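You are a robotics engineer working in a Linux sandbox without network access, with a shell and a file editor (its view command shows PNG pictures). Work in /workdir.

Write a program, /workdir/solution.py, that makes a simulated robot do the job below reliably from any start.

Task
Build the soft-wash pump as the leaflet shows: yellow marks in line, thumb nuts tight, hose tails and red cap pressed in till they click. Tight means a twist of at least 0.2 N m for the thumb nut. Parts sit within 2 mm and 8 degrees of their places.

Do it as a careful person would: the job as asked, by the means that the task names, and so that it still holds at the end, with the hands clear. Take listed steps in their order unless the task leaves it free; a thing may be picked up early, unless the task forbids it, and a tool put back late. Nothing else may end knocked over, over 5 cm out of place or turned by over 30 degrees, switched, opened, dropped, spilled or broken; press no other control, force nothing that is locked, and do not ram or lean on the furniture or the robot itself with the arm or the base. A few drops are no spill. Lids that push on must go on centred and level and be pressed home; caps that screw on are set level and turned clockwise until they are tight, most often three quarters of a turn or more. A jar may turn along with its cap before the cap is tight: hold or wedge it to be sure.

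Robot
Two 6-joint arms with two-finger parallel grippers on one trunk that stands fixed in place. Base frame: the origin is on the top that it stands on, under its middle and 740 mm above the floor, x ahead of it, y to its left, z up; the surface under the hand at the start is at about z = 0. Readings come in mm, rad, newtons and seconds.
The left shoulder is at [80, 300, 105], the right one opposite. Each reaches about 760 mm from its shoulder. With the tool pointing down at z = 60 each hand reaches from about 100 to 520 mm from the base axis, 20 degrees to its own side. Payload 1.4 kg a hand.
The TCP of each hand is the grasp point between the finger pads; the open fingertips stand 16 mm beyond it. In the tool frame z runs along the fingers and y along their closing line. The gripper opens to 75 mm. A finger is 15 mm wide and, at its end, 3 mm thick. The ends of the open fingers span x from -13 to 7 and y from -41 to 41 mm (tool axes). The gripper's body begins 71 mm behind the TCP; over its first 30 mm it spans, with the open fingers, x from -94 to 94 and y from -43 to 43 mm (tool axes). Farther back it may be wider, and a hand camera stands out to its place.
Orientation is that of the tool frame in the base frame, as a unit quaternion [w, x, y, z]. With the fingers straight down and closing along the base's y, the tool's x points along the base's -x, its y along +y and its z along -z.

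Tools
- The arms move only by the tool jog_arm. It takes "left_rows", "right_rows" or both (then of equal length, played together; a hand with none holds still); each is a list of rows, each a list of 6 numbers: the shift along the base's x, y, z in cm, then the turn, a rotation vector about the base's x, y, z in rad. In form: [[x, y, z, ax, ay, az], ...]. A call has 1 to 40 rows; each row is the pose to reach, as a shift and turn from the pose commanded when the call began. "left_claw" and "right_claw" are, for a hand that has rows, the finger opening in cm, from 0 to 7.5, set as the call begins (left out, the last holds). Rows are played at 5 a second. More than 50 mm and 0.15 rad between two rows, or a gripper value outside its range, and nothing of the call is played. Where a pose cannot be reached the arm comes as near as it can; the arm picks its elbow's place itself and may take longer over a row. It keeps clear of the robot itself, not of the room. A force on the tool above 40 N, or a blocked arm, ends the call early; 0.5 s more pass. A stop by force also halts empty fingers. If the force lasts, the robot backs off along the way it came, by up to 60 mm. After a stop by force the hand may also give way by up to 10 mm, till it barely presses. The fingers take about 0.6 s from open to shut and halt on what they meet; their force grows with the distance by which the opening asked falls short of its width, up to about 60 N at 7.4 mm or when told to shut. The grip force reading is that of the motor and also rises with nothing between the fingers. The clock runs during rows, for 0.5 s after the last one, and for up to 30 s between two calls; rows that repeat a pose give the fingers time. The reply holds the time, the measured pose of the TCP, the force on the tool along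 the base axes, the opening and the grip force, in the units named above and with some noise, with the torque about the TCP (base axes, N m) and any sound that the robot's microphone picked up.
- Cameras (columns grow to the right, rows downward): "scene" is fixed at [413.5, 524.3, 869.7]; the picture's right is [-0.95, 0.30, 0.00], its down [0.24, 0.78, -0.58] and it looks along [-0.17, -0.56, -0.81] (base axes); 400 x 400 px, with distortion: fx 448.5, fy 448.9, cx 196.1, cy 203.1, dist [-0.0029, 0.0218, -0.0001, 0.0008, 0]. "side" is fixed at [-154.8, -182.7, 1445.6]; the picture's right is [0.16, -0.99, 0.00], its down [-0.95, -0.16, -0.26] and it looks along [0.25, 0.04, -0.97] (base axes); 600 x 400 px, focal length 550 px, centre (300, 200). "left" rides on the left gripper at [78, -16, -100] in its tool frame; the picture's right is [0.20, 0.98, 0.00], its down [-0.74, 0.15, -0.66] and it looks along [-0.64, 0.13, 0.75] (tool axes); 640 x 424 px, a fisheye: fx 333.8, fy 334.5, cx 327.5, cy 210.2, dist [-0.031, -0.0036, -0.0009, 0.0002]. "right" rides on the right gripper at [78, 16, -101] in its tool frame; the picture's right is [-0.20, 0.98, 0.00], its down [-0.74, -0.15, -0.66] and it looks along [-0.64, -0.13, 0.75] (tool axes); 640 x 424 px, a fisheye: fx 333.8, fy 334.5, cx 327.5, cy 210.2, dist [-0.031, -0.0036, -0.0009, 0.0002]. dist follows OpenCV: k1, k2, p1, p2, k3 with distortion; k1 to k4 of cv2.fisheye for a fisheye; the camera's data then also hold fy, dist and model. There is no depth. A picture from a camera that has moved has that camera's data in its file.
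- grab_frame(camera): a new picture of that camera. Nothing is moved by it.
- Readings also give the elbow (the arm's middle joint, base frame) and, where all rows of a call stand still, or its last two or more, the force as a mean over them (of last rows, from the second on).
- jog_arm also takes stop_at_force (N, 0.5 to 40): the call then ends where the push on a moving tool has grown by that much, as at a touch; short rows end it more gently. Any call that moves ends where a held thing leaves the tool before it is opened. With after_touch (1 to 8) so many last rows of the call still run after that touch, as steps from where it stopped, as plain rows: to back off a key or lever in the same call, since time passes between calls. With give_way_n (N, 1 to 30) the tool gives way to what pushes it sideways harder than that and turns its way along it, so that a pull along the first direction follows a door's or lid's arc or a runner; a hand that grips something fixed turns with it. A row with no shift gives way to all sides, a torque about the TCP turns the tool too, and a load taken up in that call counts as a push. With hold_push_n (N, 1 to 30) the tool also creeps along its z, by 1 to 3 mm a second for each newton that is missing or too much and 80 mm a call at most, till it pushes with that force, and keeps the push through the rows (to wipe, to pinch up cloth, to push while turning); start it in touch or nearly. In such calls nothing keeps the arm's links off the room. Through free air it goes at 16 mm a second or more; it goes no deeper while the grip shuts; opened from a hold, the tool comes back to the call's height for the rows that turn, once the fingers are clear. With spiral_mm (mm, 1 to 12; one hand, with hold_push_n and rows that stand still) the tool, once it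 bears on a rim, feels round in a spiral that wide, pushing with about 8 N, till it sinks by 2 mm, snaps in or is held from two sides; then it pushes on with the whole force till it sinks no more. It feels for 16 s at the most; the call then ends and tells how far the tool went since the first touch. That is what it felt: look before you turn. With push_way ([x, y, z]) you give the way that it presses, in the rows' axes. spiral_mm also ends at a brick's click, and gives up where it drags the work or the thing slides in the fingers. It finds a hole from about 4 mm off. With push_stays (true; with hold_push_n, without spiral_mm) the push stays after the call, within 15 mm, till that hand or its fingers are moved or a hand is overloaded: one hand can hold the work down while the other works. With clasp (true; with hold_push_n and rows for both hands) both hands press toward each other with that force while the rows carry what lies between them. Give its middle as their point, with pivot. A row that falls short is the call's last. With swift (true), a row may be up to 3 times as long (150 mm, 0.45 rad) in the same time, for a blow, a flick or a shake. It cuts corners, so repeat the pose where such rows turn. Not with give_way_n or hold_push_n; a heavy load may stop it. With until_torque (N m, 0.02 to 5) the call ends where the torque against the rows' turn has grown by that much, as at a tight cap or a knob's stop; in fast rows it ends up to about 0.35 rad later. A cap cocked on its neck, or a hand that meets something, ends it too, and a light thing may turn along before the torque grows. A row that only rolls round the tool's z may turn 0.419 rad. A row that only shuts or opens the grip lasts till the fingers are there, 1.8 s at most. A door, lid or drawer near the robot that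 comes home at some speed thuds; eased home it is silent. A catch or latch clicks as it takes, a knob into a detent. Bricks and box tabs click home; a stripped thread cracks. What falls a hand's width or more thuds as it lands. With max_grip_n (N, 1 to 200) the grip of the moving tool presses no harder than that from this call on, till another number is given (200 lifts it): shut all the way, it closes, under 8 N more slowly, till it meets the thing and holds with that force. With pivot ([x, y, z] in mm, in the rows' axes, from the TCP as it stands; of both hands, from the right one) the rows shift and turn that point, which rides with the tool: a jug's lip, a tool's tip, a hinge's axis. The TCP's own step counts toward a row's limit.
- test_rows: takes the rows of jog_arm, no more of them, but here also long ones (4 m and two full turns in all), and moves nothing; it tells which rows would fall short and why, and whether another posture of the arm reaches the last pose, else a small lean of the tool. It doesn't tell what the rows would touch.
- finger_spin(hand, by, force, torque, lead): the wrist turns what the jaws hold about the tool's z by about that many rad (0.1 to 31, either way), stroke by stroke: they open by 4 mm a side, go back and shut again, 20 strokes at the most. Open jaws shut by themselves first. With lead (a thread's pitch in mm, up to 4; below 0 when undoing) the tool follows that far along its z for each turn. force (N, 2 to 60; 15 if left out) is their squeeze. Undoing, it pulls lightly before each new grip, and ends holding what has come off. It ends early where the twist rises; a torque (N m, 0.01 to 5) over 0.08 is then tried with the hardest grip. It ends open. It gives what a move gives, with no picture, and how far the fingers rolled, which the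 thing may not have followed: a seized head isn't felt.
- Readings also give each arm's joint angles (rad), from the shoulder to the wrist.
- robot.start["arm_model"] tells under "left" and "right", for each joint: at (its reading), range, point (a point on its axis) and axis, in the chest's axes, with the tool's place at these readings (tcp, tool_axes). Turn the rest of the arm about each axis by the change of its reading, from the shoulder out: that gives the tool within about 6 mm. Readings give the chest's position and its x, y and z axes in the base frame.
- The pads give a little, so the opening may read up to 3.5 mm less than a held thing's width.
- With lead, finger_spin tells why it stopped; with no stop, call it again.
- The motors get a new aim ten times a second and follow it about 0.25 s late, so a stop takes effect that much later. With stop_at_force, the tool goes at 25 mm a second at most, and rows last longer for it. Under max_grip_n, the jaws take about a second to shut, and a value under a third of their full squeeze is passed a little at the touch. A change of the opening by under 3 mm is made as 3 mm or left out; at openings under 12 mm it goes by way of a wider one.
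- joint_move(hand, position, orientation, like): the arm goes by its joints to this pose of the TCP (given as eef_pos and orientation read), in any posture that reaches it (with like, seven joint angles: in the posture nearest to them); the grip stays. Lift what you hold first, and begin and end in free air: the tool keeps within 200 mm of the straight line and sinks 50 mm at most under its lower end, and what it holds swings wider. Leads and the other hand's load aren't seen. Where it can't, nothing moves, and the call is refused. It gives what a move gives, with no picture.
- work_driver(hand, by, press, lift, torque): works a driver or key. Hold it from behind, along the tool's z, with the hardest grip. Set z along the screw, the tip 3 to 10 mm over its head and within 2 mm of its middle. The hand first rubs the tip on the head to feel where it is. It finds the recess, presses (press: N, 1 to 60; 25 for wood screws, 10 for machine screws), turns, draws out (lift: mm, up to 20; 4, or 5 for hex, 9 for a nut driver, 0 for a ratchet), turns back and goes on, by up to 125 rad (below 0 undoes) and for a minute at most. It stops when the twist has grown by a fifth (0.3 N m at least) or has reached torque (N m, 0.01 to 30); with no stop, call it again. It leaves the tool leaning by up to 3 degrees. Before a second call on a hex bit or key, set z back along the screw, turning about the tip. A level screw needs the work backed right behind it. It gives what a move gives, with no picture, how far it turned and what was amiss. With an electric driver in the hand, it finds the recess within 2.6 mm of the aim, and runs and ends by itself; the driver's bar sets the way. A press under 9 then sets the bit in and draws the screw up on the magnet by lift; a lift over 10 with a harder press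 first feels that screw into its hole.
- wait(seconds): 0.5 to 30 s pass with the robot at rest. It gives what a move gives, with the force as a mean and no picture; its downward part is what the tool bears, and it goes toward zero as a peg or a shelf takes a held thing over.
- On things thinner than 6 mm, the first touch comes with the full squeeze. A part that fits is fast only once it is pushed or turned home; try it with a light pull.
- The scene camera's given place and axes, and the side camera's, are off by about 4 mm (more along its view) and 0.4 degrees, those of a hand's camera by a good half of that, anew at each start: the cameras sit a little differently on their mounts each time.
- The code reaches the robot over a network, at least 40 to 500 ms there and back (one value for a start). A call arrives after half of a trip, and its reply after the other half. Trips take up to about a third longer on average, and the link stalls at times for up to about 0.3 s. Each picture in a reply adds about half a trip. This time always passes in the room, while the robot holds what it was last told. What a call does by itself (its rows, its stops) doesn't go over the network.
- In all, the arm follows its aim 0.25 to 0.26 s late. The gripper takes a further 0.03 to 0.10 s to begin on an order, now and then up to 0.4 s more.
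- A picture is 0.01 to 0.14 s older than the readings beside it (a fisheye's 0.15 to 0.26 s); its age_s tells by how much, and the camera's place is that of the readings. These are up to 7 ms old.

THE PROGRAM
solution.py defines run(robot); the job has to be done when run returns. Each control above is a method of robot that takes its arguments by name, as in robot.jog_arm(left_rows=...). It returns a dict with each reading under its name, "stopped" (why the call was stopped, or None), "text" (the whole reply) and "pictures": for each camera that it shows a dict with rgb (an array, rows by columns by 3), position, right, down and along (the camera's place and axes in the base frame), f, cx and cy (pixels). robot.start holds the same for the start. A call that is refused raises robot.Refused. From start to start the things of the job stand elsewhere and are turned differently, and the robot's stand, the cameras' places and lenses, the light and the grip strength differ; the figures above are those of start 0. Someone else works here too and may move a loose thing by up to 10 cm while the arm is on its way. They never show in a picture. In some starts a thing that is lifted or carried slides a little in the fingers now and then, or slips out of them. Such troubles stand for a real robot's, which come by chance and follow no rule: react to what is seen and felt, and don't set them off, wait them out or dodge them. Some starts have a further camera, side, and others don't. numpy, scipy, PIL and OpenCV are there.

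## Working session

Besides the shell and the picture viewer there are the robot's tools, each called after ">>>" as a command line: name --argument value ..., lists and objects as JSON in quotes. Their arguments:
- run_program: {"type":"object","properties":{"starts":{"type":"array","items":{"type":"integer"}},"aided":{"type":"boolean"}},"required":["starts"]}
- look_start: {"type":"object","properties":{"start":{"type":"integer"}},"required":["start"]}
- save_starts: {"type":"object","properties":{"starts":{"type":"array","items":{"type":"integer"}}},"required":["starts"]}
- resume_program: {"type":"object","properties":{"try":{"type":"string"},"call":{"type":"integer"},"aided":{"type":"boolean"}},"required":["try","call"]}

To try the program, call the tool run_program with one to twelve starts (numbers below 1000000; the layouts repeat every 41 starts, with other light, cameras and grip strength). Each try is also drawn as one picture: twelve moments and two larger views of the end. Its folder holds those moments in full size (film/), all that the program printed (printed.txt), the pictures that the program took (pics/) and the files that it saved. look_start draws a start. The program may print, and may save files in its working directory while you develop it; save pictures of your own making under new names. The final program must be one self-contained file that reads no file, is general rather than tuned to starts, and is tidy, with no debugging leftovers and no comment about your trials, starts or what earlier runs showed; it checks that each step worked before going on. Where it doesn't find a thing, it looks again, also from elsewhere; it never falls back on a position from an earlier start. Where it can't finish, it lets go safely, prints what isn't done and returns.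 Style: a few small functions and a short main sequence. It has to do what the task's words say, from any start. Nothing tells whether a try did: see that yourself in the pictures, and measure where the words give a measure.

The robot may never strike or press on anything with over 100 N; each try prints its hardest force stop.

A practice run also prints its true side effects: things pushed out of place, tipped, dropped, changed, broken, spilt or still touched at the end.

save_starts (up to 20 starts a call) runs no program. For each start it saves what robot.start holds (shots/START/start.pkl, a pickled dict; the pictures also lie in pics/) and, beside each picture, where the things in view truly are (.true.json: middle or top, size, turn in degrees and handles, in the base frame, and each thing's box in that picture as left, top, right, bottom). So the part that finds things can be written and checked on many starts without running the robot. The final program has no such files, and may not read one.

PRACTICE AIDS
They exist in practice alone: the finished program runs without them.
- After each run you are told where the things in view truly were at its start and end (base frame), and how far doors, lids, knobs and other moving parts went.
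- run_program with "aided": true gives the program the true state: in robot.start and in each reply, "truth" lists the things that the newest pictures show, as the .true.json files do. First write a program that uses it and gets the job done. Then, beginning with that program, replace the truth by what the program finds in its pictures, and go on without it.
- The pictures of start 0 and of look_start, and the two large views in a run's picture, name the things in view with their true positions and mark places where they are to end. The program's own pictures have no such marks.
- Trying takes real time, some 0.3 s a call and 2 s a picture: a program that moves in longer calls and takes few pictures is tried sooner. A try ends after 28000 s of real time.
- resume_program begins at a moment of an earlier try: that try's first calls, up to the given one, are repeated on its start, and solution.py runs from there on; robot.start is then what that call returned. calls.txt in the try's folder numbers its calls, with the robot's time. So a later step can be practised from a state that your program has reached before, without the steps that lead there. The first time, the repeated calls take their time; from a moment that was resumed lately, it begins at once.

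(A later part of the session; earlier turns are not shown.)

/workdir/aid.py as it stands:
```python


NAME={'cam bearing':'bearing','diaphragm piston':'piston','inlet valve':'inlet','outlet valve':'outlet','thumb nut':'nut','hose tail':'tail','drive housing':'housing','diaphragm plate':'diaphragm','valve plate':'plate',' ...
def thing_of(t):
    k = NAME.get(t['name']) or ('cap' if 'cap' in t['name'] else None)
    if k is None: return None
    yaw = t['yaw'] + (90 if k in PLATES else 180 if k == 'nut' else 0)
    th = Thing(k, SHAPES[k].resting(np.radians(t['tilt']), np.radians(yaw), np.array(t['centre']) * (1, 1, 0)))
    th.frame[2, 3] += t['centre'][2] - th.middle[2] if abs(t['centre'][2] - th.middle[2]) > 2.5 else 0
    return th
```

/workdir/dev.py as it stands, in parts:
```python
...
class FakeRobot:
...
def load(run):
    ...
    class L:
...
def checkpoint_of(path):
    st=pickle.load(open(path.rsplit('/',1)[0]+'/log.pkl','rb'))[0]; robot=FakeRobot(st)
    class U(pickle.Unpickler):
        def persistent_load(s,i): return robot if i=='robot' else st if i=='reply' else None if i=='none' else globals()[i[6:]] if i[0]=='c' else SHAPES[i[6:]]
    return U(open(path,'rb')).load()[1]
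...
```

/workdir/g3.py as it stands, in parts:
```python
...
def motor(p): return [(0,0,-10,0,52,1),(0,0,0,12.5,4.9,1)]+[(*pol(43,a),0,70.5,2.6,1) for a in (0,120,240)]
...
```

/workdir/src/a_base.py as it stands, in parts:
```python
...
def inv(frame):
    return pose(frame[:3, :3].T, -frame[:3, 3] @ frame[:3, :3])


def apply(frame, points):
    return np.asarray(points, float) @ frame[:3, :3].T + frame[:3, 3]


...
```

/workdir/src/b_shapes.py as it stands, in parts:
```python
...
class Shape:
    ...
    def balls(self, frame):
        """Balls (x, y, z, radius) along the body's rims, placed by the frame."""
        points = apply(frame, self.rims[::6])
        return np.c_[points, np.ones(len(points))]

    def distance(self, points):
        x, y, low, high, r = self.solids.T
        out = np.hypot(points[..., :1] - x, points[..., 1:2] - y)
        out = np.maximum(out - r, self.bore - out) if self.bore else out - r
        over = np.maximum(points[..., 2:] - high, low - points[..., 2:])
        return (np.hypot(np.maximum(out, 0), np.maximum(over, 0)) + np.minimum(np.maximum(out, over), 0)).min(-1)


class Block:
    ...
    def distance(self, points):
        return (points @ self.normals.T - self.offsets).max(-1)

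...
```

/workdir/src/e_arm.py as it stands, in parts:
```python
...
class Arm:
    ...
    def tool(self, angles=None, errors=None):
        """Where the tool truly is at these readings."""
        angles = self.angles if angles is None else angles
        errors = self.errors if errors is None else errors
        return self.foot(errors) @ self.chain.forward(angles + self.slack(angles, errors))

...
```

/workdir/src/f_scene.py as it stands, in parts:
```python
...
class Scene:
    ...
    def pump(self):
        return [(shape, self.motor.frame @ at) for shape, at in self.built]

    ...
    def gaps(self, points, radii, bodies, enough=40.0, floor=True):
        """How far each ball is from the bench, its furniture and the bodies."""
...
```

```bash
cd /workdir; n=$(grep -n "CHECKPOINT 17" runs/039_start243/notes.txt | cut -d: -f1); tail -n +$n runs/039_start243/notes.txt | grep -v "stops so far" | grep -vE "guesses|RESCUE .* [0-9]\.[0-9][0-9] \[" | cut -c1-175 | head -75
```

```text
c1002 CHECKPOINT 17
c1002 RESCUE left 10.40 -3.11 [-1.1 -0.1 -0.7  3.2  9.7]
c1002 RESCUE left 16.80 -1.22 [-0.5 -0.2 -0.5 13.1 12.7]
c1002 RESCUE left 42.00 -1.39 [-0.1 -0.1 -0.6 20.3 11. ]
c1002 RESCUE right 10.40 -3.50 [-1.1  0.   0.2  4.1 11.8]
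c1002 RESCUE right 16.80 -2.32 [-0.6  0.2  0.2 13.1 12.6]
c1002 RESCUE right 42.00 -3.18 [ 0.2 -0.  -0.  20.2 12.1]
c1002 PLAN tail right [ 437.6 -142.3    8.4] None
c1008 #224 INSPECT tail tail [ 0.7 -1.3 -1.4] 0.44 0.72 0.95
c1008 #224 locate tail [ 0.   0.  -0.6  0.4  0.2  0. ] sh 0.71/158
c1011 #225 locate tail [-0.2 -0.2 -0.7  0.4  0.2 -0.6] sh 0.68/314
c1012 miss [-0.6 -0.2 -3.9  0.2  0.2 -0.2]
c1014 miss [ 0.7 -0.7  0.3 -0.1 -0.2 -0.1]
c1015 #226 locate tail [ 0.1  0.2  1.7  0.5  0.2 -0. ] sh 0.53/468
c1016 miss [ 1.2 -0.   1.4  0.2 -0.1 -0.1]
c1018 miss [ 1.3  0.4  2.7  0.  -0.4 -0.1]
c1020 miss [ 1.8  0.5  1.7 -0.1 -0.4 -0.1]
c1022 miss [-0.3  0.5  1.6 -0.1 -0.1  0. ]
c1024 #227 locate tail [-0.3 -0.4 -2.4 -0.  -0.   0.1] sh 0.56/468
c1025 miss [ 0.5  0.8 -1.   0.1 -0.3  0. ]
c1026 #228 locate tail [ 0.3  0.3  2.   0.1  0.  -0.3] sh 0.59/468
c1027 gap 9.60 10.40 52.20 1.62
c1029 #229 held [ 0.  -0.2 -0.1 -0.1  0.1  0.3] sh 0.59/133 sh 0.58/133
c1029 best tool 0.86
c1037 cost 8.67 1.33 1.62
c1037 PLAN tail left [210.    0.    8.4] None
c1043 #230 INSPECT tail tail [-0.5 -4.3 -1. ] 2.15 0.69 0.99
c1043 #230 locate tail [-0.  -0.  -0.5 -0.   0.1  0.1] sh 0.69/121
c1046 #231 locate tail [ 0.5  0.2 -1.3 -0.1  1.3 -0. ] sh 0.70/254
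c1047 miss [ 0.5  1.2 -4.7  0.2  0.3  0.2]
c1049 miss [ 0.4  1.1 -4.3  0.5 -0.   0.1]
c1051 miss [ 0.6  1.4 -3.8  0.5 -0.4  0. ]
c1053 miss [ 0.7  1.6 -3.7  0.5 -0.3  0.2]
c1055 #232 locate tail [ 0.3 -0.3 -0.7  0.  -0.1  0.1] sh 0.63/386
c1056 miss [ 0.9  1.5 -4.1  0.6 -0.3 -0.1]
c1058 miss [ 0.6  1.  -3.8  0.5 -0.3 -0.3]
c1060 miss [ 1.1  1.8 -3.7  0.4 -0.4 -0.2]
c1062 miss [ 0.8  1.6 -3.2  0.7 -0.2 -0.1]
c1064 #233 locate tail [ 1.3  0.4 -2.9  0.  -0.3 -0.5] sh 0.61/385
c1065 miss [ 2.5  2.2 -5.6  0.8 -0.4 -0.2]
c1067 miss [ 1.6  1.6 -5.1  0.6 -0.4 -0.2]
c1069 miss [ 0.7  1.5 -4.9  0.2 -0.7 -0.1]
c1071 miss [ 0.8  1.2 -4.6  0.4 -0.7  0. ]
c1073 #234 locate tail [-0.6  0.4 -2.   0.  -0.9 -0.5] sh 0.52/385
c1073 gap 30.70 16.50 0.10 6.78
c1075 TROUBLE the tail was missed
c1077 RESCUE left 10.40 -1.51 [ 3.1  0.  -0.   3.3 12.8]
c1077 RESCUE left 16.80 -0.15 [-3.1  0.   0.  13.  13. ]
c1077 RESCUE right 10.40 -1.70 [ 3.1 -0.  -0.   3.  12.9]
c1077 RESCUE right 16.80 -0.38 [ 3.1 -0.   0.  13.2 13. ]
c1077 PLAN tail right [211.   -3.9  -0.1] None
c1078   ! heard: thud
c1083 #235 INSPECT tail tail [-2.  -0.1  2.8] 3.68 0.50 0.98
c1083 #235 locate tail [ 0.9 -2.4  2.8 -0.1  0.6  3.2] sh 0.59/156
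c1086 #236 locate tail [ 0.2 -0.1  0.6 -0.2  1.4  0.2] sh 0.55/312
c1087 miss [-0.6 -1.3 -6.3 -0.9  0.3  0.2]
c1089 miss [ 0.2 -1.  -1.  -0.4 -0.  -0. ]
c1090 #237 locate tail [ 0.4 -0.6  1.2 -0.2  1.2  1.2] sh 0.54/468
c1091 gap 9.60 10.40 51.80 1.77
c1093 #238 held [ 0.4 -0.2 -0.1 -0.   0.1  0.1] sh 0.43/134 sh 0.47/135
c1093 best tool 1.31
c1100 cost 8.67 1.33 1.62
c1100 PLAN tail left [210.    0.    8.4] None
c1106 #239 INSPECT tail tail [-4.  -4.8  0. ] 0.12 0.70 0.93
c1106 #239 locate tail [ 2.3  0.2 -0.6 -0.  -0.1 -0.6] sh 0.74/121
c1109 #240 locate tail [ 0.4  2.8 -0.1 -0.   0.1  2. ] sh 0.40/249
c1110 miss [-4.2 -0.1 -1.6  0.1  0.2  0.1]
c1112 miss [-3.4 -0.2 -1.2  0.5  0.5 -0. ]
c1114 miss [-3.   0.1 -0.9  0.2  0.8 -0.1]
c1116 miss [-2.9  0.3 -1.   0.1  0.7 -0.1]
c1118 #241 locate tail [-2.1 -0.   0.4  0.  -0.  -0.2] sh 0.46/382
c1119 miss [-4.8  0.4 -0.7  0.2  0.7 -0.2]
c1121 miss [-4.1  0.6 -0.7  0.3  0.8 -0.3]
c1123 miss [-3.6  0.7 -0.7  0.3  1.3  0. ]
c1125 miss [-3.5  0.7 -0.6  0.3  1.   0.1]
```

View /workdir/runs/039_start243/film.png

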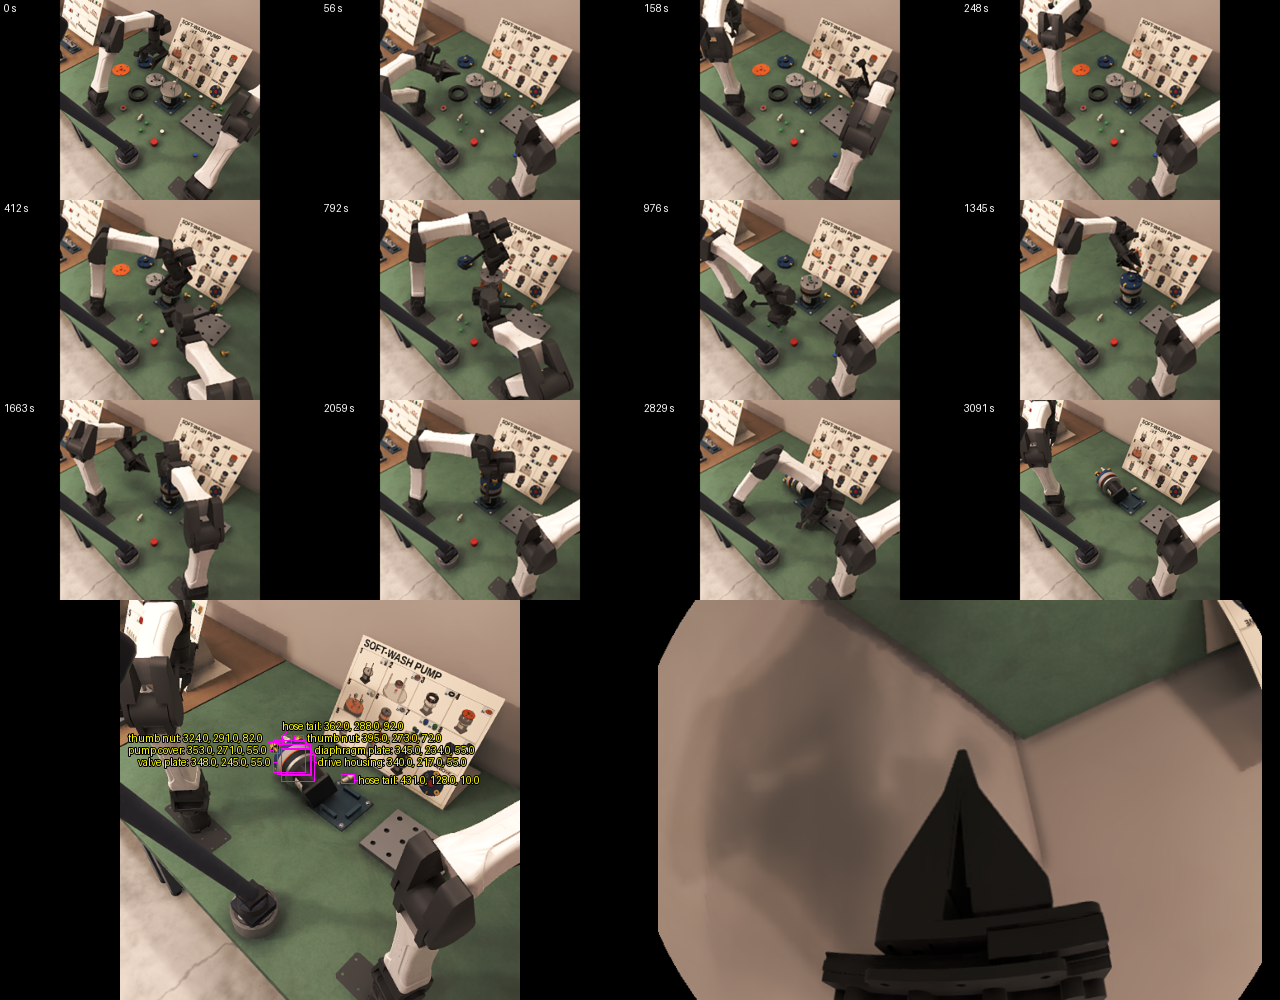

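```bash
cd /workdir && python3 - <<'E'
from dev import *
d='runs/039_start243'
st,LOG,M=pickle.load(open(d+'/log.pkl','rb')); sc=checkpoint_of(d+'/cp_17.pkl'); L,R=sc.arms; sc.loose=[]
print(sc.motor.frame[:3,3],L.home,R.home); R.aim=R.home
for m in M:
    if 1071<=m['c']<=1079:
        p=m['path']; print(m['c'],m['h'],len(p),m['aim0'],p[-1],'F',m['force'],'q-aim',m['q']-p[-1])
        if m['h']=='left' and len(p)>8 and m['c']>1074:
            for q in p[::2]:
                pts,r=L.balls(q,30); g=sc.gaps(pts,r,sc.pump(),100); i=g.argmin(); gp=np.min([s.distance(apply(inv(f),pts)) for s,f in sc.pump()],0)-r; j=gp.argmin()
                print('   ',q,L.tool(q)[:3,3].round(),'%.0f'%g[i],i-len(r),pts[i].round(),'pump %.0f'%gp[j],j-len(r),pts[j].round())
E
ls runs/039_start243/film; grep -nE "^10(7[5-9]) " runs/039_start243/calls.txt
```

```text
[342.56  83.73 102.  ] [ 0.8 -0.1  1.3  1.4  0.   0. ] [-0.4 -0.1  1.3  1.4  0.   0. ]
1071 left 4 [-1.    0.59  1.51  1.2   0.02 -1.04] [-1.    0.6   1.52  1.19  0.01 -1.05] F [-0.5 -2.1 20.5] q-aim [ 0.   -0.   -0.01  0.01  0.01  0.01]
1072 left 8 [-1.    0.6   1.52  1.19  0.01 -1.05] [-1.    0.6   1.52  1.19  0.01 -1.05] F [ 0.4 -1.4 20.9] q-aim [-0.   -0.   -0.01  0.01  0.01  0.  ]
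1074 left 4 [-1.    0.59  1.5   1.2   0.02 -1.05] [-1.    0.59  1.5   1.2   0.02 -1.05] F [ 0.7 -0.9 20.6] q-aim [-0. -0.  0.  0.  0.  0.]
1075 left 8 [-1.    0.59  1.5   1.2   0.02 -1.05] [-1.    0.56  1.4   1.35  0.02 -1.05] F [-1.5 -0.9  4.8] q-aim [-0.01  0.04  0.09 -0.11 -0.02 -0.01]
1076 left 6 [-1.    0.56  1.4   1.35  0.02 -1.05] [-1.    0.57  1.05  1.49  0.02 -1.04] F [-0.9  1.  -2.9] q-aim [ 0.    0.03  0.18 -0.11 -0.1  -0.02]
1077 right 1 [-0.4 -0.1  1.3  1.4  0.   0. ] [-0.4 -0.1  1.3  1.4  0.   0. ] F [ 0.  -0.5 -0.5] q-aim [-0.    0.01  0.   -0.    0.   -0.01]
1078 left 27 [-1.    0.57  1.05  1.49  0.02 -1.04] [ 0.8 -0.1  1.3  1.4  0.   0. ] F [1.2 0.1 1.4] q-aim [-0.05 -0.08  0.32 -0.29 -0.14 -0.06]
    [-1.    0.52  1.07  1.48  0.02 -1.05] [230. -44. 145.] 36 -35 [316.  -7. 221.] pump 36 -35 [316.  -7. 221.]
    [-0.99  0.33  1.14  1.45  0.02 -1.06] [220. -29. 193.] 47 -146 [293.   5. 240.] pump 47 -146 [293.   5. 240.]
    [-0.99  0.22  1.19  1.43  0.02 -1.07] [213. -17. 221.] 40 -8 [112. -15. 318.] pump 68 -151 [268.  16. 255.]
    [-0.88  0.2   1.2   1.43  0.02 -1.  ] [245.   8. 226.] 52 -161 [273.  32. 238.] pump 52 -161 [273.  32. 238.]
    [-0.65  0.16  1.21  1.42  0.02 -0.87] [299.  67. 235.] 25 -177 [306.  82. 222.] pump 25 -177 [306.  82. 222.]
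    [-0.43  0.11  1.22  1.42  0.01 -0.74] [338. 135. 243.] 30 -107 [341. 115. 232.] pump 30 -107 [341. 115. 232.]
    [-0.21  0.07  1.24  1.41  0.01 -0.61] [359. 208. 251.] 79 -107 [364. 190. 240.] pump 79 -107 [364. 190. 240.]
    [ 0.02  0.03  1.25  1.41  0.01 -0.47] [362. 283. 259.] 100 -180 [364. 299. 244.] pump 147 -107 [370. 266. 247.]
    [ 0.24 -0.01  1.27  1.41  0.01 -0.34] [348. 355. 266.] 100 -180 [349. 372. 252.] pump 196 -8 [245. 286. 332.]
    [ 0.46 -0.05  1.28  1.4   0.01 -0.21] [319. 420. 273.] 100 -180 [318. 438. 260.] pump 242 -8 [222. 337. 332.]
    [ 0.69 -0.09  1.29  1.4   0.01 -0.08] [276. 475. 279.] 100 -180 [273. 494. 267.] pump 288 -8 [189. 379. 333.]
    [ 0.8  -0.11  1.3   1.4   0.01 -0.01] [250. 498. 282.] 100 -180 [246. 517. 271.] pump 310 -8 [170. 396. 334.]
    [ 0.8 -0.1  1.3  1.4  0.  -0. ] [250. 500. 280.] 100 -180 [245. 518. 269.] pump 310 -4 [ 52. 299. 366.]
    [ 0.8 -0.1  1.3  1.4  0.   0. ] [250. 500. 279.] 100 -180 [245. 519. 268.] pump 310 -4 [ 52. 299. 366.]
1079 right 1 [-0.4 -0.1  1.3  1.4  0.   0. ] [-0.4 -0.1  1.3  1.4  0.   0. ] F [-1.  -0.7  0.4] q-aim [-0.    0.    0.   -0.01  0.   -0.01]
00_0s.png
01_56s.png
02_158s.png
03_248s.png
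04_412s.png
05_792s.png
06_976s.png
07_1345s.png
08_1663s.png
09_2059s.png
10_2829s.png
11_3091s.png
1075:1075 2689.1 s jog_arm
1076:1076 2690.9 s jog_arm
1077:1077 2691.8 s jog_arm
1078:1078 2722.1 s jog_arm
1079:1079 2722.9 s jog_arm
```

```bash
cd /workdir && wc -l src/*.py && cat mk.sh && ls runs | tail -30
```

```text
    95 src/a_base.py
   148 src/b_shapes.py
   153 src/c_vision.py
    70 src/d_chain.py
   225 src/e_arm.py
   122 src/f_scene.py
    99 src/g_moves.py
    96 src/h_calibration.py
   129 src/i_colour.py
   195 src/j_identify.py
    34 src/k_seats.py
    81 src/k_survey.py
   164 src/l_grasps.py
   147 src/m_handling.py
   246 src/n_seating.py
    74 src/o_nuts.py
    62 src/p_pressing.py
    70 src/z_main.py
  2210 total
#!/bin/bash
# mk.sh [test file] [checkpoint]: development build
cd /workdir; cat src/[a-y]_*.py aid.py ${1:-src/z_main.py} dbg.py > solution.py
if [ -n "$2" ]; then echo "SAVED = _zl.decompress(_b64.b64decode('$(python3 -c "import sys,zlib,base64;print(base64.b64encode(zlib.compress(open('$2','rb').read())).decode())")'))" >> solution.py
python3 -c "
import pickle,pickletools
for op,a,_ in pickletools.genops(open('$2','rb').read()):
    if op.name.startswith('BININT'): print('resume at call',a); break"
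else echo "SAVED = None" >> solution.py; fi
python3 -m py_compile solution.py
036_start174
036_start175
036_start176
036_start177
036_start178
036_start179
037_start174
038_start221
038_start223
038_start224
038_start225
038_start226
038_start227
038_start228
038_start229
038_start230
038_start232
038_start233
039_start234
039_start235
039_start236
039_start237
039_start238
039_start239
039_start240
039_start241
039_start242
039_start243
039_start244
039_start265
```

```bash
cd /workdir && cat src/a_base.py src/d_chain.py src/e_arm.py
```

```text
"""Builds the soft-wash pump with two soft arms, guided by the hand cameras.

Lengths are in mm, angles in rad. A pose is a 4 x 4 matrix. The frame of a part has its origin in
the middle of the face that goes down in the pump, and z up along its axis.
"""
import contextlib
import copy
import functools
import itertools
from collections import namedtuple

import cv2
import numpy as np
from scipy.optimize import differential_evolution, least_squares
from scipy.spatial.transform import Rotation

HANDS = ("left", "right")
UP = np.array([0.0, 0.0, 1.0])
TOOL_DOWN = np.diag([-1.0, 1.0, -1.0])
THIRD = 2 * np.pi / 3


# ---------------------------------------------------------------- geometry

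def rot(vector):
    return cv2.Rodrigues(np.array(vector, float))[0]


def rotvec(matrix):
    return Rotation.from_matrix(matrix).as_rotvec()


def pose(turn=None, place=(0, 0, 0)):
    out = np.eye(4)
    out[:3, :3] = np.eye(3) if turn is None else turn
    out[:3, 3] = place
    return out


def inv(frame):
    return pose(frame[:3, :3].T, -frame[:3, 3] @ frame[:3, :3])


def apply(frame, points):
    return np.asarray(points, float) @ frame[:3, :3].T + frame[:3, 3]


def shifted(frame, by):
    return pose(frame[:3, :3], frame[:3, 3] + by)


def twisted(frame, twist):
    """The frame shifted by twist[:3] and turned about its own origin by twist[3:]."""
    return pose(rot(twist[3:]) @ frame[:3, :3], frame[:3, 3] + twist[:3])


def between(start, end):
    return np.r_[end[:3, 3] - start[:3, 3], rotvec(end[:3, :3] @ start[:3, :3].T)]


def turned(frame, vector, about):
    return pose(rot(vector), about) @ shifted(frame, -np.asarray(about, float))


def unit(vector):
    return vector / (np.linalg.norm(vector, axis=-1, keepdims=True) + 1e-12)


def polar(radius, angle, height=0.0):
    return np.array([radius * np.cos(angle), radius * np.sin(angle), height])


def heading(vector):
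    return np.arctan2(vector[1], vector[0])


def wrap(angle, period=2 * np.pi):
    return (angle + period / 2) % period - period / 2


def standing(place, yaw=0.0):
    return pose(rot(UP * yaw), place)


def aligned(frame, axis):
    """The frame turned the shortest way about its origin so that its z lies along the axis."""
    cross = np.cross(frame[:3, 2], axis)
    angle = np.arctan2(np.linalg.norm(cross), frame[:3, 2] @ axis)
    way = unit(cross) if np.linalg.norm(cross) > 1e-9 else frame[:3, 0]
    return twisted(frame, np.r_[0, 0, 0, way * angle])


def lean(frame):
    return np.arccos(np.clip(frame[2, 2], -1, 1))


# ---------------------------------------------------------------- kinematics

def spins(axis, angles):
    """Turns about the x, y or z axis (0, 1, 2), one for each angle."""
    out = np.zeros(np.shape(angles) + (3, 3))
    i, j = (axis + 1) % 3, (axis + 2) % 3
    out[..., axis, axis] = 1
    out[..., i, i] = out[..., j, j] = np.cos(angles)
    out[..., j, i] = np.sin(angles)
    out[..., i, j] = -out[..., j, i]
    return out


class Chain:
    """The six joints of an arm. All angles are zero with the arm straight up, and count about z, y, y, y, x, z."""

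    AXES = (2, 1, 1, 1, 0, 2)
    LEAST_BEND = 0.45

    def __init__(self, model, chest):
        used = [0, 1, 3, 4, 5, 6]
        at, ranges, points, axes = (np.array(model[key], float)[used] for key in ("at", "range", "point", "axis"))
        zero = np.array([0, 0, 0, 0, np.pi / 2, 0])
        moved, joints, signs = np.eye(4), [], []
        for k in range(6):
            joints.append(apply(moved, points[k]) + chest)
            signs.append(np.sign((moved[:3, :3] @ axes[k])[self.AXES[k]]))
            moved = moved @ turned(np.eye(4), unit(axes[k]) * (zero[k] - at[k]), points[k])
        self.limits = np.sort((ranges - zero[:, None]) * np.array(signs)[:, None], axis=1)
        self.limits[2, 0] = self.LEAST_BEND
        self.base = joints[0] * (1, 1, 0)
        wrist = np.array([joints[5][0], self.base[1], joints[4][2]])
        path = [self.base, *joints[1:4], wrist, wrist, apply(moved, model["tcp"]) + chest]
        self.links = np.diff(path, axis=0) * (1, 0, 1)

    def joints(self, angles):
        """The turn of the tool, and the places of the base, shoulder, elbow, wrist (three) and tool."""
        angles = np.asarray(angles)
        turn, places = np.eye(3), [np.broadcast_to(self.base, angles.shape[:-1] + (3,))]
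        for k, axis in enumerate(self.AXES):
            turn = turn @ spins(axis, angles[..., k])
            places.append(places[-1] + turn @ self.links[k])
        return turn, np.stack(places, -2)

    def forward(self, angles):
        turn, places = self.joints(angles)
        out = np.zeros(turn.shape[:-2] + (4, 4))
        out[..., :3, :3], out[..., :3, 3], out[..., 3, 3] = turn, places[..., -1, :], 1
        return out

    def inverse(self, frames):
        """The angles for tool poses; out of reach, the elbow's lies beyond its limit."""
        wrist = frames[..., :3, 3] - frames[..., :3, :3] @ self.links[5] - self.base
        swing = np.arctan2(wrist[..., 1], wrist[..., 0])
        local = spins(2, -swing) @ frames[..., :3, :3]
        pitch = np.arctan2(local[..., 0, 2], local[..., 2, 2]) % (2 * np.pi)
        side = -np.arcsin(np.clip(local[..., 1, 2], -1, 1))
        roll = np.arctan2(local[..., 1, 0], local[..., 1, 1])
        out = np.hypot(wrist[..., 0], wrist[..., 1]) - self.links[0, 0] - self.links[3, 2] * np.sin(pitch)
        rise = wrist[..., 2] - self.links[0, 2] - self.links[3, 2] * np.cos(pitch)
        upper, fore = np.linalg.norm(self.links[1:3], axis=1)
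        bend = np.arccos(np.clip((out ** 2 + rise ** 2 - upper ** 2 - fore ** 2) / (2 * upper * fore), -1, 1))
        shoulder = np.arctan2(out, rise) - np.arctan2(fore * np.sin(bend), upper + fore * np.cos(bend))
        elbow = np.where(bend > 0, bend - np.arctan2(self.links[2, 0], self.links[2, 2]), -1.0)
        return np.stack([swing, shoulder, elbow, pitch - shoulder - elbow, side, roll], -1)

    def room(self, angles):
        """How far the joint that is nearest to a limit is from it; a nearly straight elbow counts as a limit."""
        return np.minimum(angles - self.limits[:, 0], self.limits[:, 1] - angles).min(-1)


# ---------------------------------------------------------------- the arms

FINGER = np.array([(16, -3, 2), (-10, -32, 7), (-45, -88, 21), (-54, -100, 24), (-68, -100, 24)], float)
FINGER_EDGE = 7.0


def finger_balls():
    """Balls (x, y, z, radius) that fill a finger, whose sections are (z, least x, thickness)."""
    balls = []
    for z in (14.5, 11, 7, 2, -4, -12, -22, -33, -45, -57):
        least, thick = (np.interp(-z, -FINGER[:, 0], FINGER[:, k]) for k in (1, 2))
        radius = max(1.5, thick / 2)
        balls += [(x, radius, z, radius) for x in np.linspace(least + radius, FINGER_EDGE - radius, 3 if z > 5 else 5)]
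    for z in np.arange(-14, -68, -6.5):
        least, thick = (np.interp(-z, -FINGER[:, 0], FINGER[:, k]) for k in (1, 2))
        balls += [(FINGER_EDGE - 2, 2, z, 2), (FINGER_EDGE - 2, thick - 2, z, 2), (least + 2, 2, z, 2)]
    return np.array(balls)


def finger_blocks():
    blocks = []
    for (front, least, thin), (back, wide, thick) in zip(FINGER[:2], FINGER[1:]):
        blocks.append(Block((wide, 0, back), (FINGER_EDGE, thick, front),
                            ((back - front, 0, least - wide), (least, 0, front)),
                            ((0, front - back, thick - thin), (0, thin, front))))
    return blocks


FINGER_BALLS, FINGER_BLOCKS = finger_balls(), finger_blocks()
BODY_BALLS = np.array([(x, y, -76, 12) for x in np.linspace(-88, -3, 6) for y in (-34, -12, 12, 34)]
                      + [(-44, 0, z, 32) for z in (-105, -135)] + [(-86, 0, -90, 18)]
                      + [(x, 0, -112, 16) for x in (5, 30, 55)], float)


class Arm:
    """An arm's moves and readings, and the errors between these readings and the room."""

    # joint zeros, camera shift and turn, sag of joints 2 to 5, shift and turn of the arm's foot
    SPREAD = np.r_[[0.04] * 6, [2.5] * 3, [0.005] * 3, [0.008] * 4, 8, 8, 3, 0.015, 0.015, 0.003]
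    USUAL = np.r_[np.zeros(12), 0.004, 0.008, 0.003, 0.01, np.zeros(6)]
    SHAKE = np.array([0.8, 1.0, -1.0, 1.0, 1.0, 1.0])
    STIFFNESS = 1000 * np.array([80, 80, 80, 12, 12, 11.0])

    def __init__(self, robot, name):
        self.robot, self.name = robot, name
        self.side = 1 if name == "left" else -1
        self.chain = Chain(robot.start["arm_model"][name], np.array(robot.start["chest position"]))
        self.errors, self.clicks = self.USUAL, 0
        self.take(robot.start)
        self.aim = self.angles
        self.mount = inv(self.chain.forward(self.angles)) @ Shot(robot.start["pictures"][name]).read
        self.held = self.home = self.mat_colour = None

    def take(self, reply):
        turn = Rotation.from_quat(np.roll(reply[self.name + "_orientation"], -1)).as_matrix()
        self.angles = self.chain.inverse(pose(turn, reply[self.name + "_eef_pos"]))
        self.gap = reply[self.name + "_finger_gap"]
        self.force = np.array(reply[self.name + "_wrist_force"])
        self.clicks += any(sound in reply.get("text", "") for sound in ("snap", "click"))
        self.reply = reply

    def slack(self, angles, errors):
        """How far the joints truly are from their readings: their zeros, and their sag under the arm's weight."""
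        turn, places = self.chain.joints(angles)
        hand = places[..., 4, :] + 60 * turn[..., 2]
        pitch = spins(2, angles[..., 0])
        side = pitch @ spins(1, angles[..., 1:4].sum(-1))

        def lever(joint, weight, axis=pitch[..., 1]):
            return (np.cross(weight - places[..., joint, :], -UP) * axis).sum(-1)

        elbow, wrist = places[..., 2, :], places[..., 3, :]
        levers = [(lever(1, hand) + 0.8 * lever(1, wrist) + 0.8 * lever(1, elbow)) / 400,
                  (lever(2, hand) + 0.8 * lever(2, wrist)) / 300, lever(3, hand) / 130, lever(4, hand, side[..., 0]) / 60]
        out = np.zeros(angles.shape) + errors[:6]
        out[..., 1:5] += np.stack(levers, -1) * errors[12:16]
        return out

    def foot(self, errors):
        return turned(pose(None, errors[16:19]), errors[19:22], self.chain.base)

    def tool(self, angles=None, errors=None):
        """Where the tool truly is at these readings."""
        angles = self.angles if angles is None else angles
        errors = self.errors if errors is None else errors
        return self.foot(errors) @ self.chain.forward(angles + self.slack(angles, errors))

    def lens(self, errors=None):
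        return twisted(self.mount, (self.errors if errors is None else errors)[6:12])

    def solve(self, frames):
        """The readings at which the tool truly has these poses."""
        angles = self.chain.inverse(inv(self.foot(self.errors)) @ frames)
        return angles - self.slack(angles, self.errors)

    def within_limits(self, angles):
        return np.clip(angles, *(self.chain.limits + (0.05, -0.05)).T)

    def bend(self, angles, point, force):
        """How far the joints' aim has to lie beyond the angles for a point of the tool to push with the force."""
        places = self.tool(angles + 1e-3 * np.eye(7, 6))[:, :3] @ np.r_[point, 1]
        return (places[:6] - places[6]) @ force / 1e-3 / self.STIFFNESS

    def rows(self, path):
        start = self.chain.forward(self.aim)
        rows = [between(start, frame) * (0.1, 0.1, 0.1, 1, 1, 1) for frame in self.chain.forward(np.array(path))]
        return {self.name + "_rows": np.array(rows).tolist()}

    def may_reach(self, frame):
        """Whether the robot lets the tool come to this pose, which it does not close to its own body."""
        inward = 6 * unit(self.chain.base - frame[:3, 3])
        text = self.robot.test_rows(**self.rows(np.linspace(self.aim, self.solve(shifted(frame, inward)), 5)[1:]))["text"]
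        return "body" not in text or "no clear posture" not in text

    def play(self, path, **options):
        """Plays joint angles as rows; tells whether all of them were played."""
        for first in range(0, len(path), 40):
            part = path[first:first + 40]
            self.take(self.robot.jog_arm(**self.rows(part), **options))
            if self.reply["stopped"] or "out of reach" in self.reply["text"] or "the measured one" in self.reply["text"]:
                self.aim = self.angles
                return False
            self.aim = part[-1]
        return True

    def stretch(self, start, end, pace=1.0):
        """Joint angles from start to end, in steps that one row may take."""
        frames = self.chain.forward(np.linspace(start, end, 9))
        steps = np.abs([between(a, b) for a, b in zip(frames, frames[1:])])
        size = max(np.linalg.norm(steps[:, :3], axis=1).max() / 42, np.linalg.norm(steps[:, 3:], axis=1).max() / 0.135)
        return np.linspace(start, end, int(8 * size / pace) + 2)[1:]

    def sweep(self, *stops, pace=1.0):
        stops = (self.aim,) + stops
        rows = []
        for start, end in zip(stops, stops[1:]):
            if np.abs(end - start).max() > 1e-6:
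                steps = self.stretch(start, end, pace)
                before = steps[-2] if len(steps) > 1 else start
                rows += [0.6 * start + 0.4 * steps[0], *steps[:-1], 0.35 * before + 0.65 * end, end]
        return self.play(rows + [stops[-1]])

    def tremor(self, sizes):
        """Small swings of all joints, to and fro from row to row."""
        return np.outer(np.asarray(sizes) * (-1) ** np.arange(len(sizes)), self.SHAKE)

    def settle(self, size=0.02, count=10):
        """Shakes the joints free of their friction, less and less, so that they come to rest on their aim."""
        done = self.play(self.aim + self.tremor(np.r_[np.linspace(size, 0, count + 1), 0]))
        miss = self.angles - self.aim
        self.aim = self.aim + miss * np.interp(np.abs(miss), (0.002, 0.008), (0.5, 1))
        return done

    def glide(self, frame, step=8.0, shake=0.008, **options):
        """Moves the tool straight to the pose, with a tremor that keeps the joints from sticking."""
        start = self.tool(self.aim)
        twist = between(start, frame)
        count = int(max(np.linalg.norm(twist[:3]) / step, np.linalg.norm(twist[3:]) / 0.08)) + 2
        path = self.solve(np.array([twisted(start, twist * share) for share in np.linspace(0, 1, count + 1)[1:]]))
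        return self.play([*(path + self.tremor([shake] * count)), path[-1]], **options)

    def reach(self, frame, within=1.5):
        """Brings the tool to the pose as exactly as the joints' friction allows."""
        for _ in range(4):
            self.glide(frame, 4)
            note(None, 'miss', between(self.tool(), frame) * DEG)
            if np.linalg.norm(self.tool()[:3, 3] - frame[:3, 3]) < within:
                break
            self.settle(0.014, 6)

    def grip(self, gap, rows=4, **options):
        self.play([self.aim] * rows, **{self.name + "_claw": float(np.clip(gap, 0, 75)) / 10}, **options)

    def shot(self):
        shot = Shot(self.robot.grab_frame(camera=self.name)["pictures"][self.name])
        shot.arm, shot.angles, shot.gap = self, self.angles, self.gap
        shot.frame = self.lens()
        shot.masked = self.own_outline(shot)
        return shot.placed()

    def own_outline(self, shot):
        """The pixels that the hand covers, in a shot whose frame is given in the tool's axes."""
        blocks = [[(x, y, z) for x in (9, -100) for y in (-46, 0, 46) for z in (-65, -110)]]
        for side, sections in itertools.product((-1, 1), zip(FINGER, FINGER[1:])):
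            blocks.append([(x, side * (self.gap / 2 + y), z) for z, least, thick in sections
                           for x in (least, FINGER_EDGE) for y in (0, thick)])
        mask = np.zeros(shot.masked.shape, np.uint8)
        for block in blocks:
            cv2.fillConvexPoly(mask, cv2.convexHull(shot.project(block).round().astype(np.int32)), 1)
        return cv2.dilate(mask, np.ones((7, 7))) > 0

    def fingers(self, gap):
        """The fingers as bodies in the tool's axes."""
        return [(block, pose(np.diag([1, side, 1]), (0, side * gap / 2, 0))) for side in (-1, 1) for block in FINGER_BLOCKS]

    def body(self):
        """The fingers, the hand and the arm as bodies in the room."""
        centres, radii = self.balls(self.angles, self.gap)
        fingers = [(block, self.tool() @ at) for block, at in self.fingers(self.gap + 1)]
        return fingers + [(Balls(centres[radii > 9], radii[radii > 9]), np.eye(4))]

    def load(self):
        return None if self.held is None else self.held.shape.balls(self.held.frame)

    def balls(self, angles, gap, load=None):
        """The middles of balls that fill the hand and the arm at these readings, and their radii."""
        fingers = FINGER_BALLS + (0, gap / 2, 0, 0)
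        hand = np.vstack([fingers, fingers * (1, -1, 1, 1), BODY_BALLS, (88, -18 * self.side, -108, 21)])
        hand = hand if load is None else np.vstack([load, hand])
        turn, places = self.chain.joints(angles + self.slack(angles, self.errors))
        middles = places[..., 6:, :] + hand[:, :3] @ np.swapaxes(turn, -1, -2)
        links = np.r_[np.eye(7)[3:5], np.linspace(np.eye(7)[2], np.eye(7)[3], 5)[:-1]] @ places
        motor = places[..., 4, :] + 64 * unit(np.cross(places[..., 4, :] - places[..., 3, :], spins(2, angles[..., 0])[..., 1]))
        middles = np.concatenate([middles, motor[..., None, :], links], -2)
        return apply(self.foot(self.errors), middles), np.r_[hand[:, 3], 44, 50, 46, [44] * 4]

    def keep_out(self, angles=None):
        """Balls that the other arm has to keep out of."""
        angles = self.aim if angles is None else angles
        centres, radii = self.balls(angles, self.gap, self.load())
        few = (radii > 13) | (np.arange(len(radii)) % 5 == 0)
        upper = np.linspace(*self.chain.joints(angles)[1][1:3], 4)
        return np.r_[centres[few], upper], np.r_[radii[few] + np.where(radii[few] > 40, 40, 25), [95] * 4]
```

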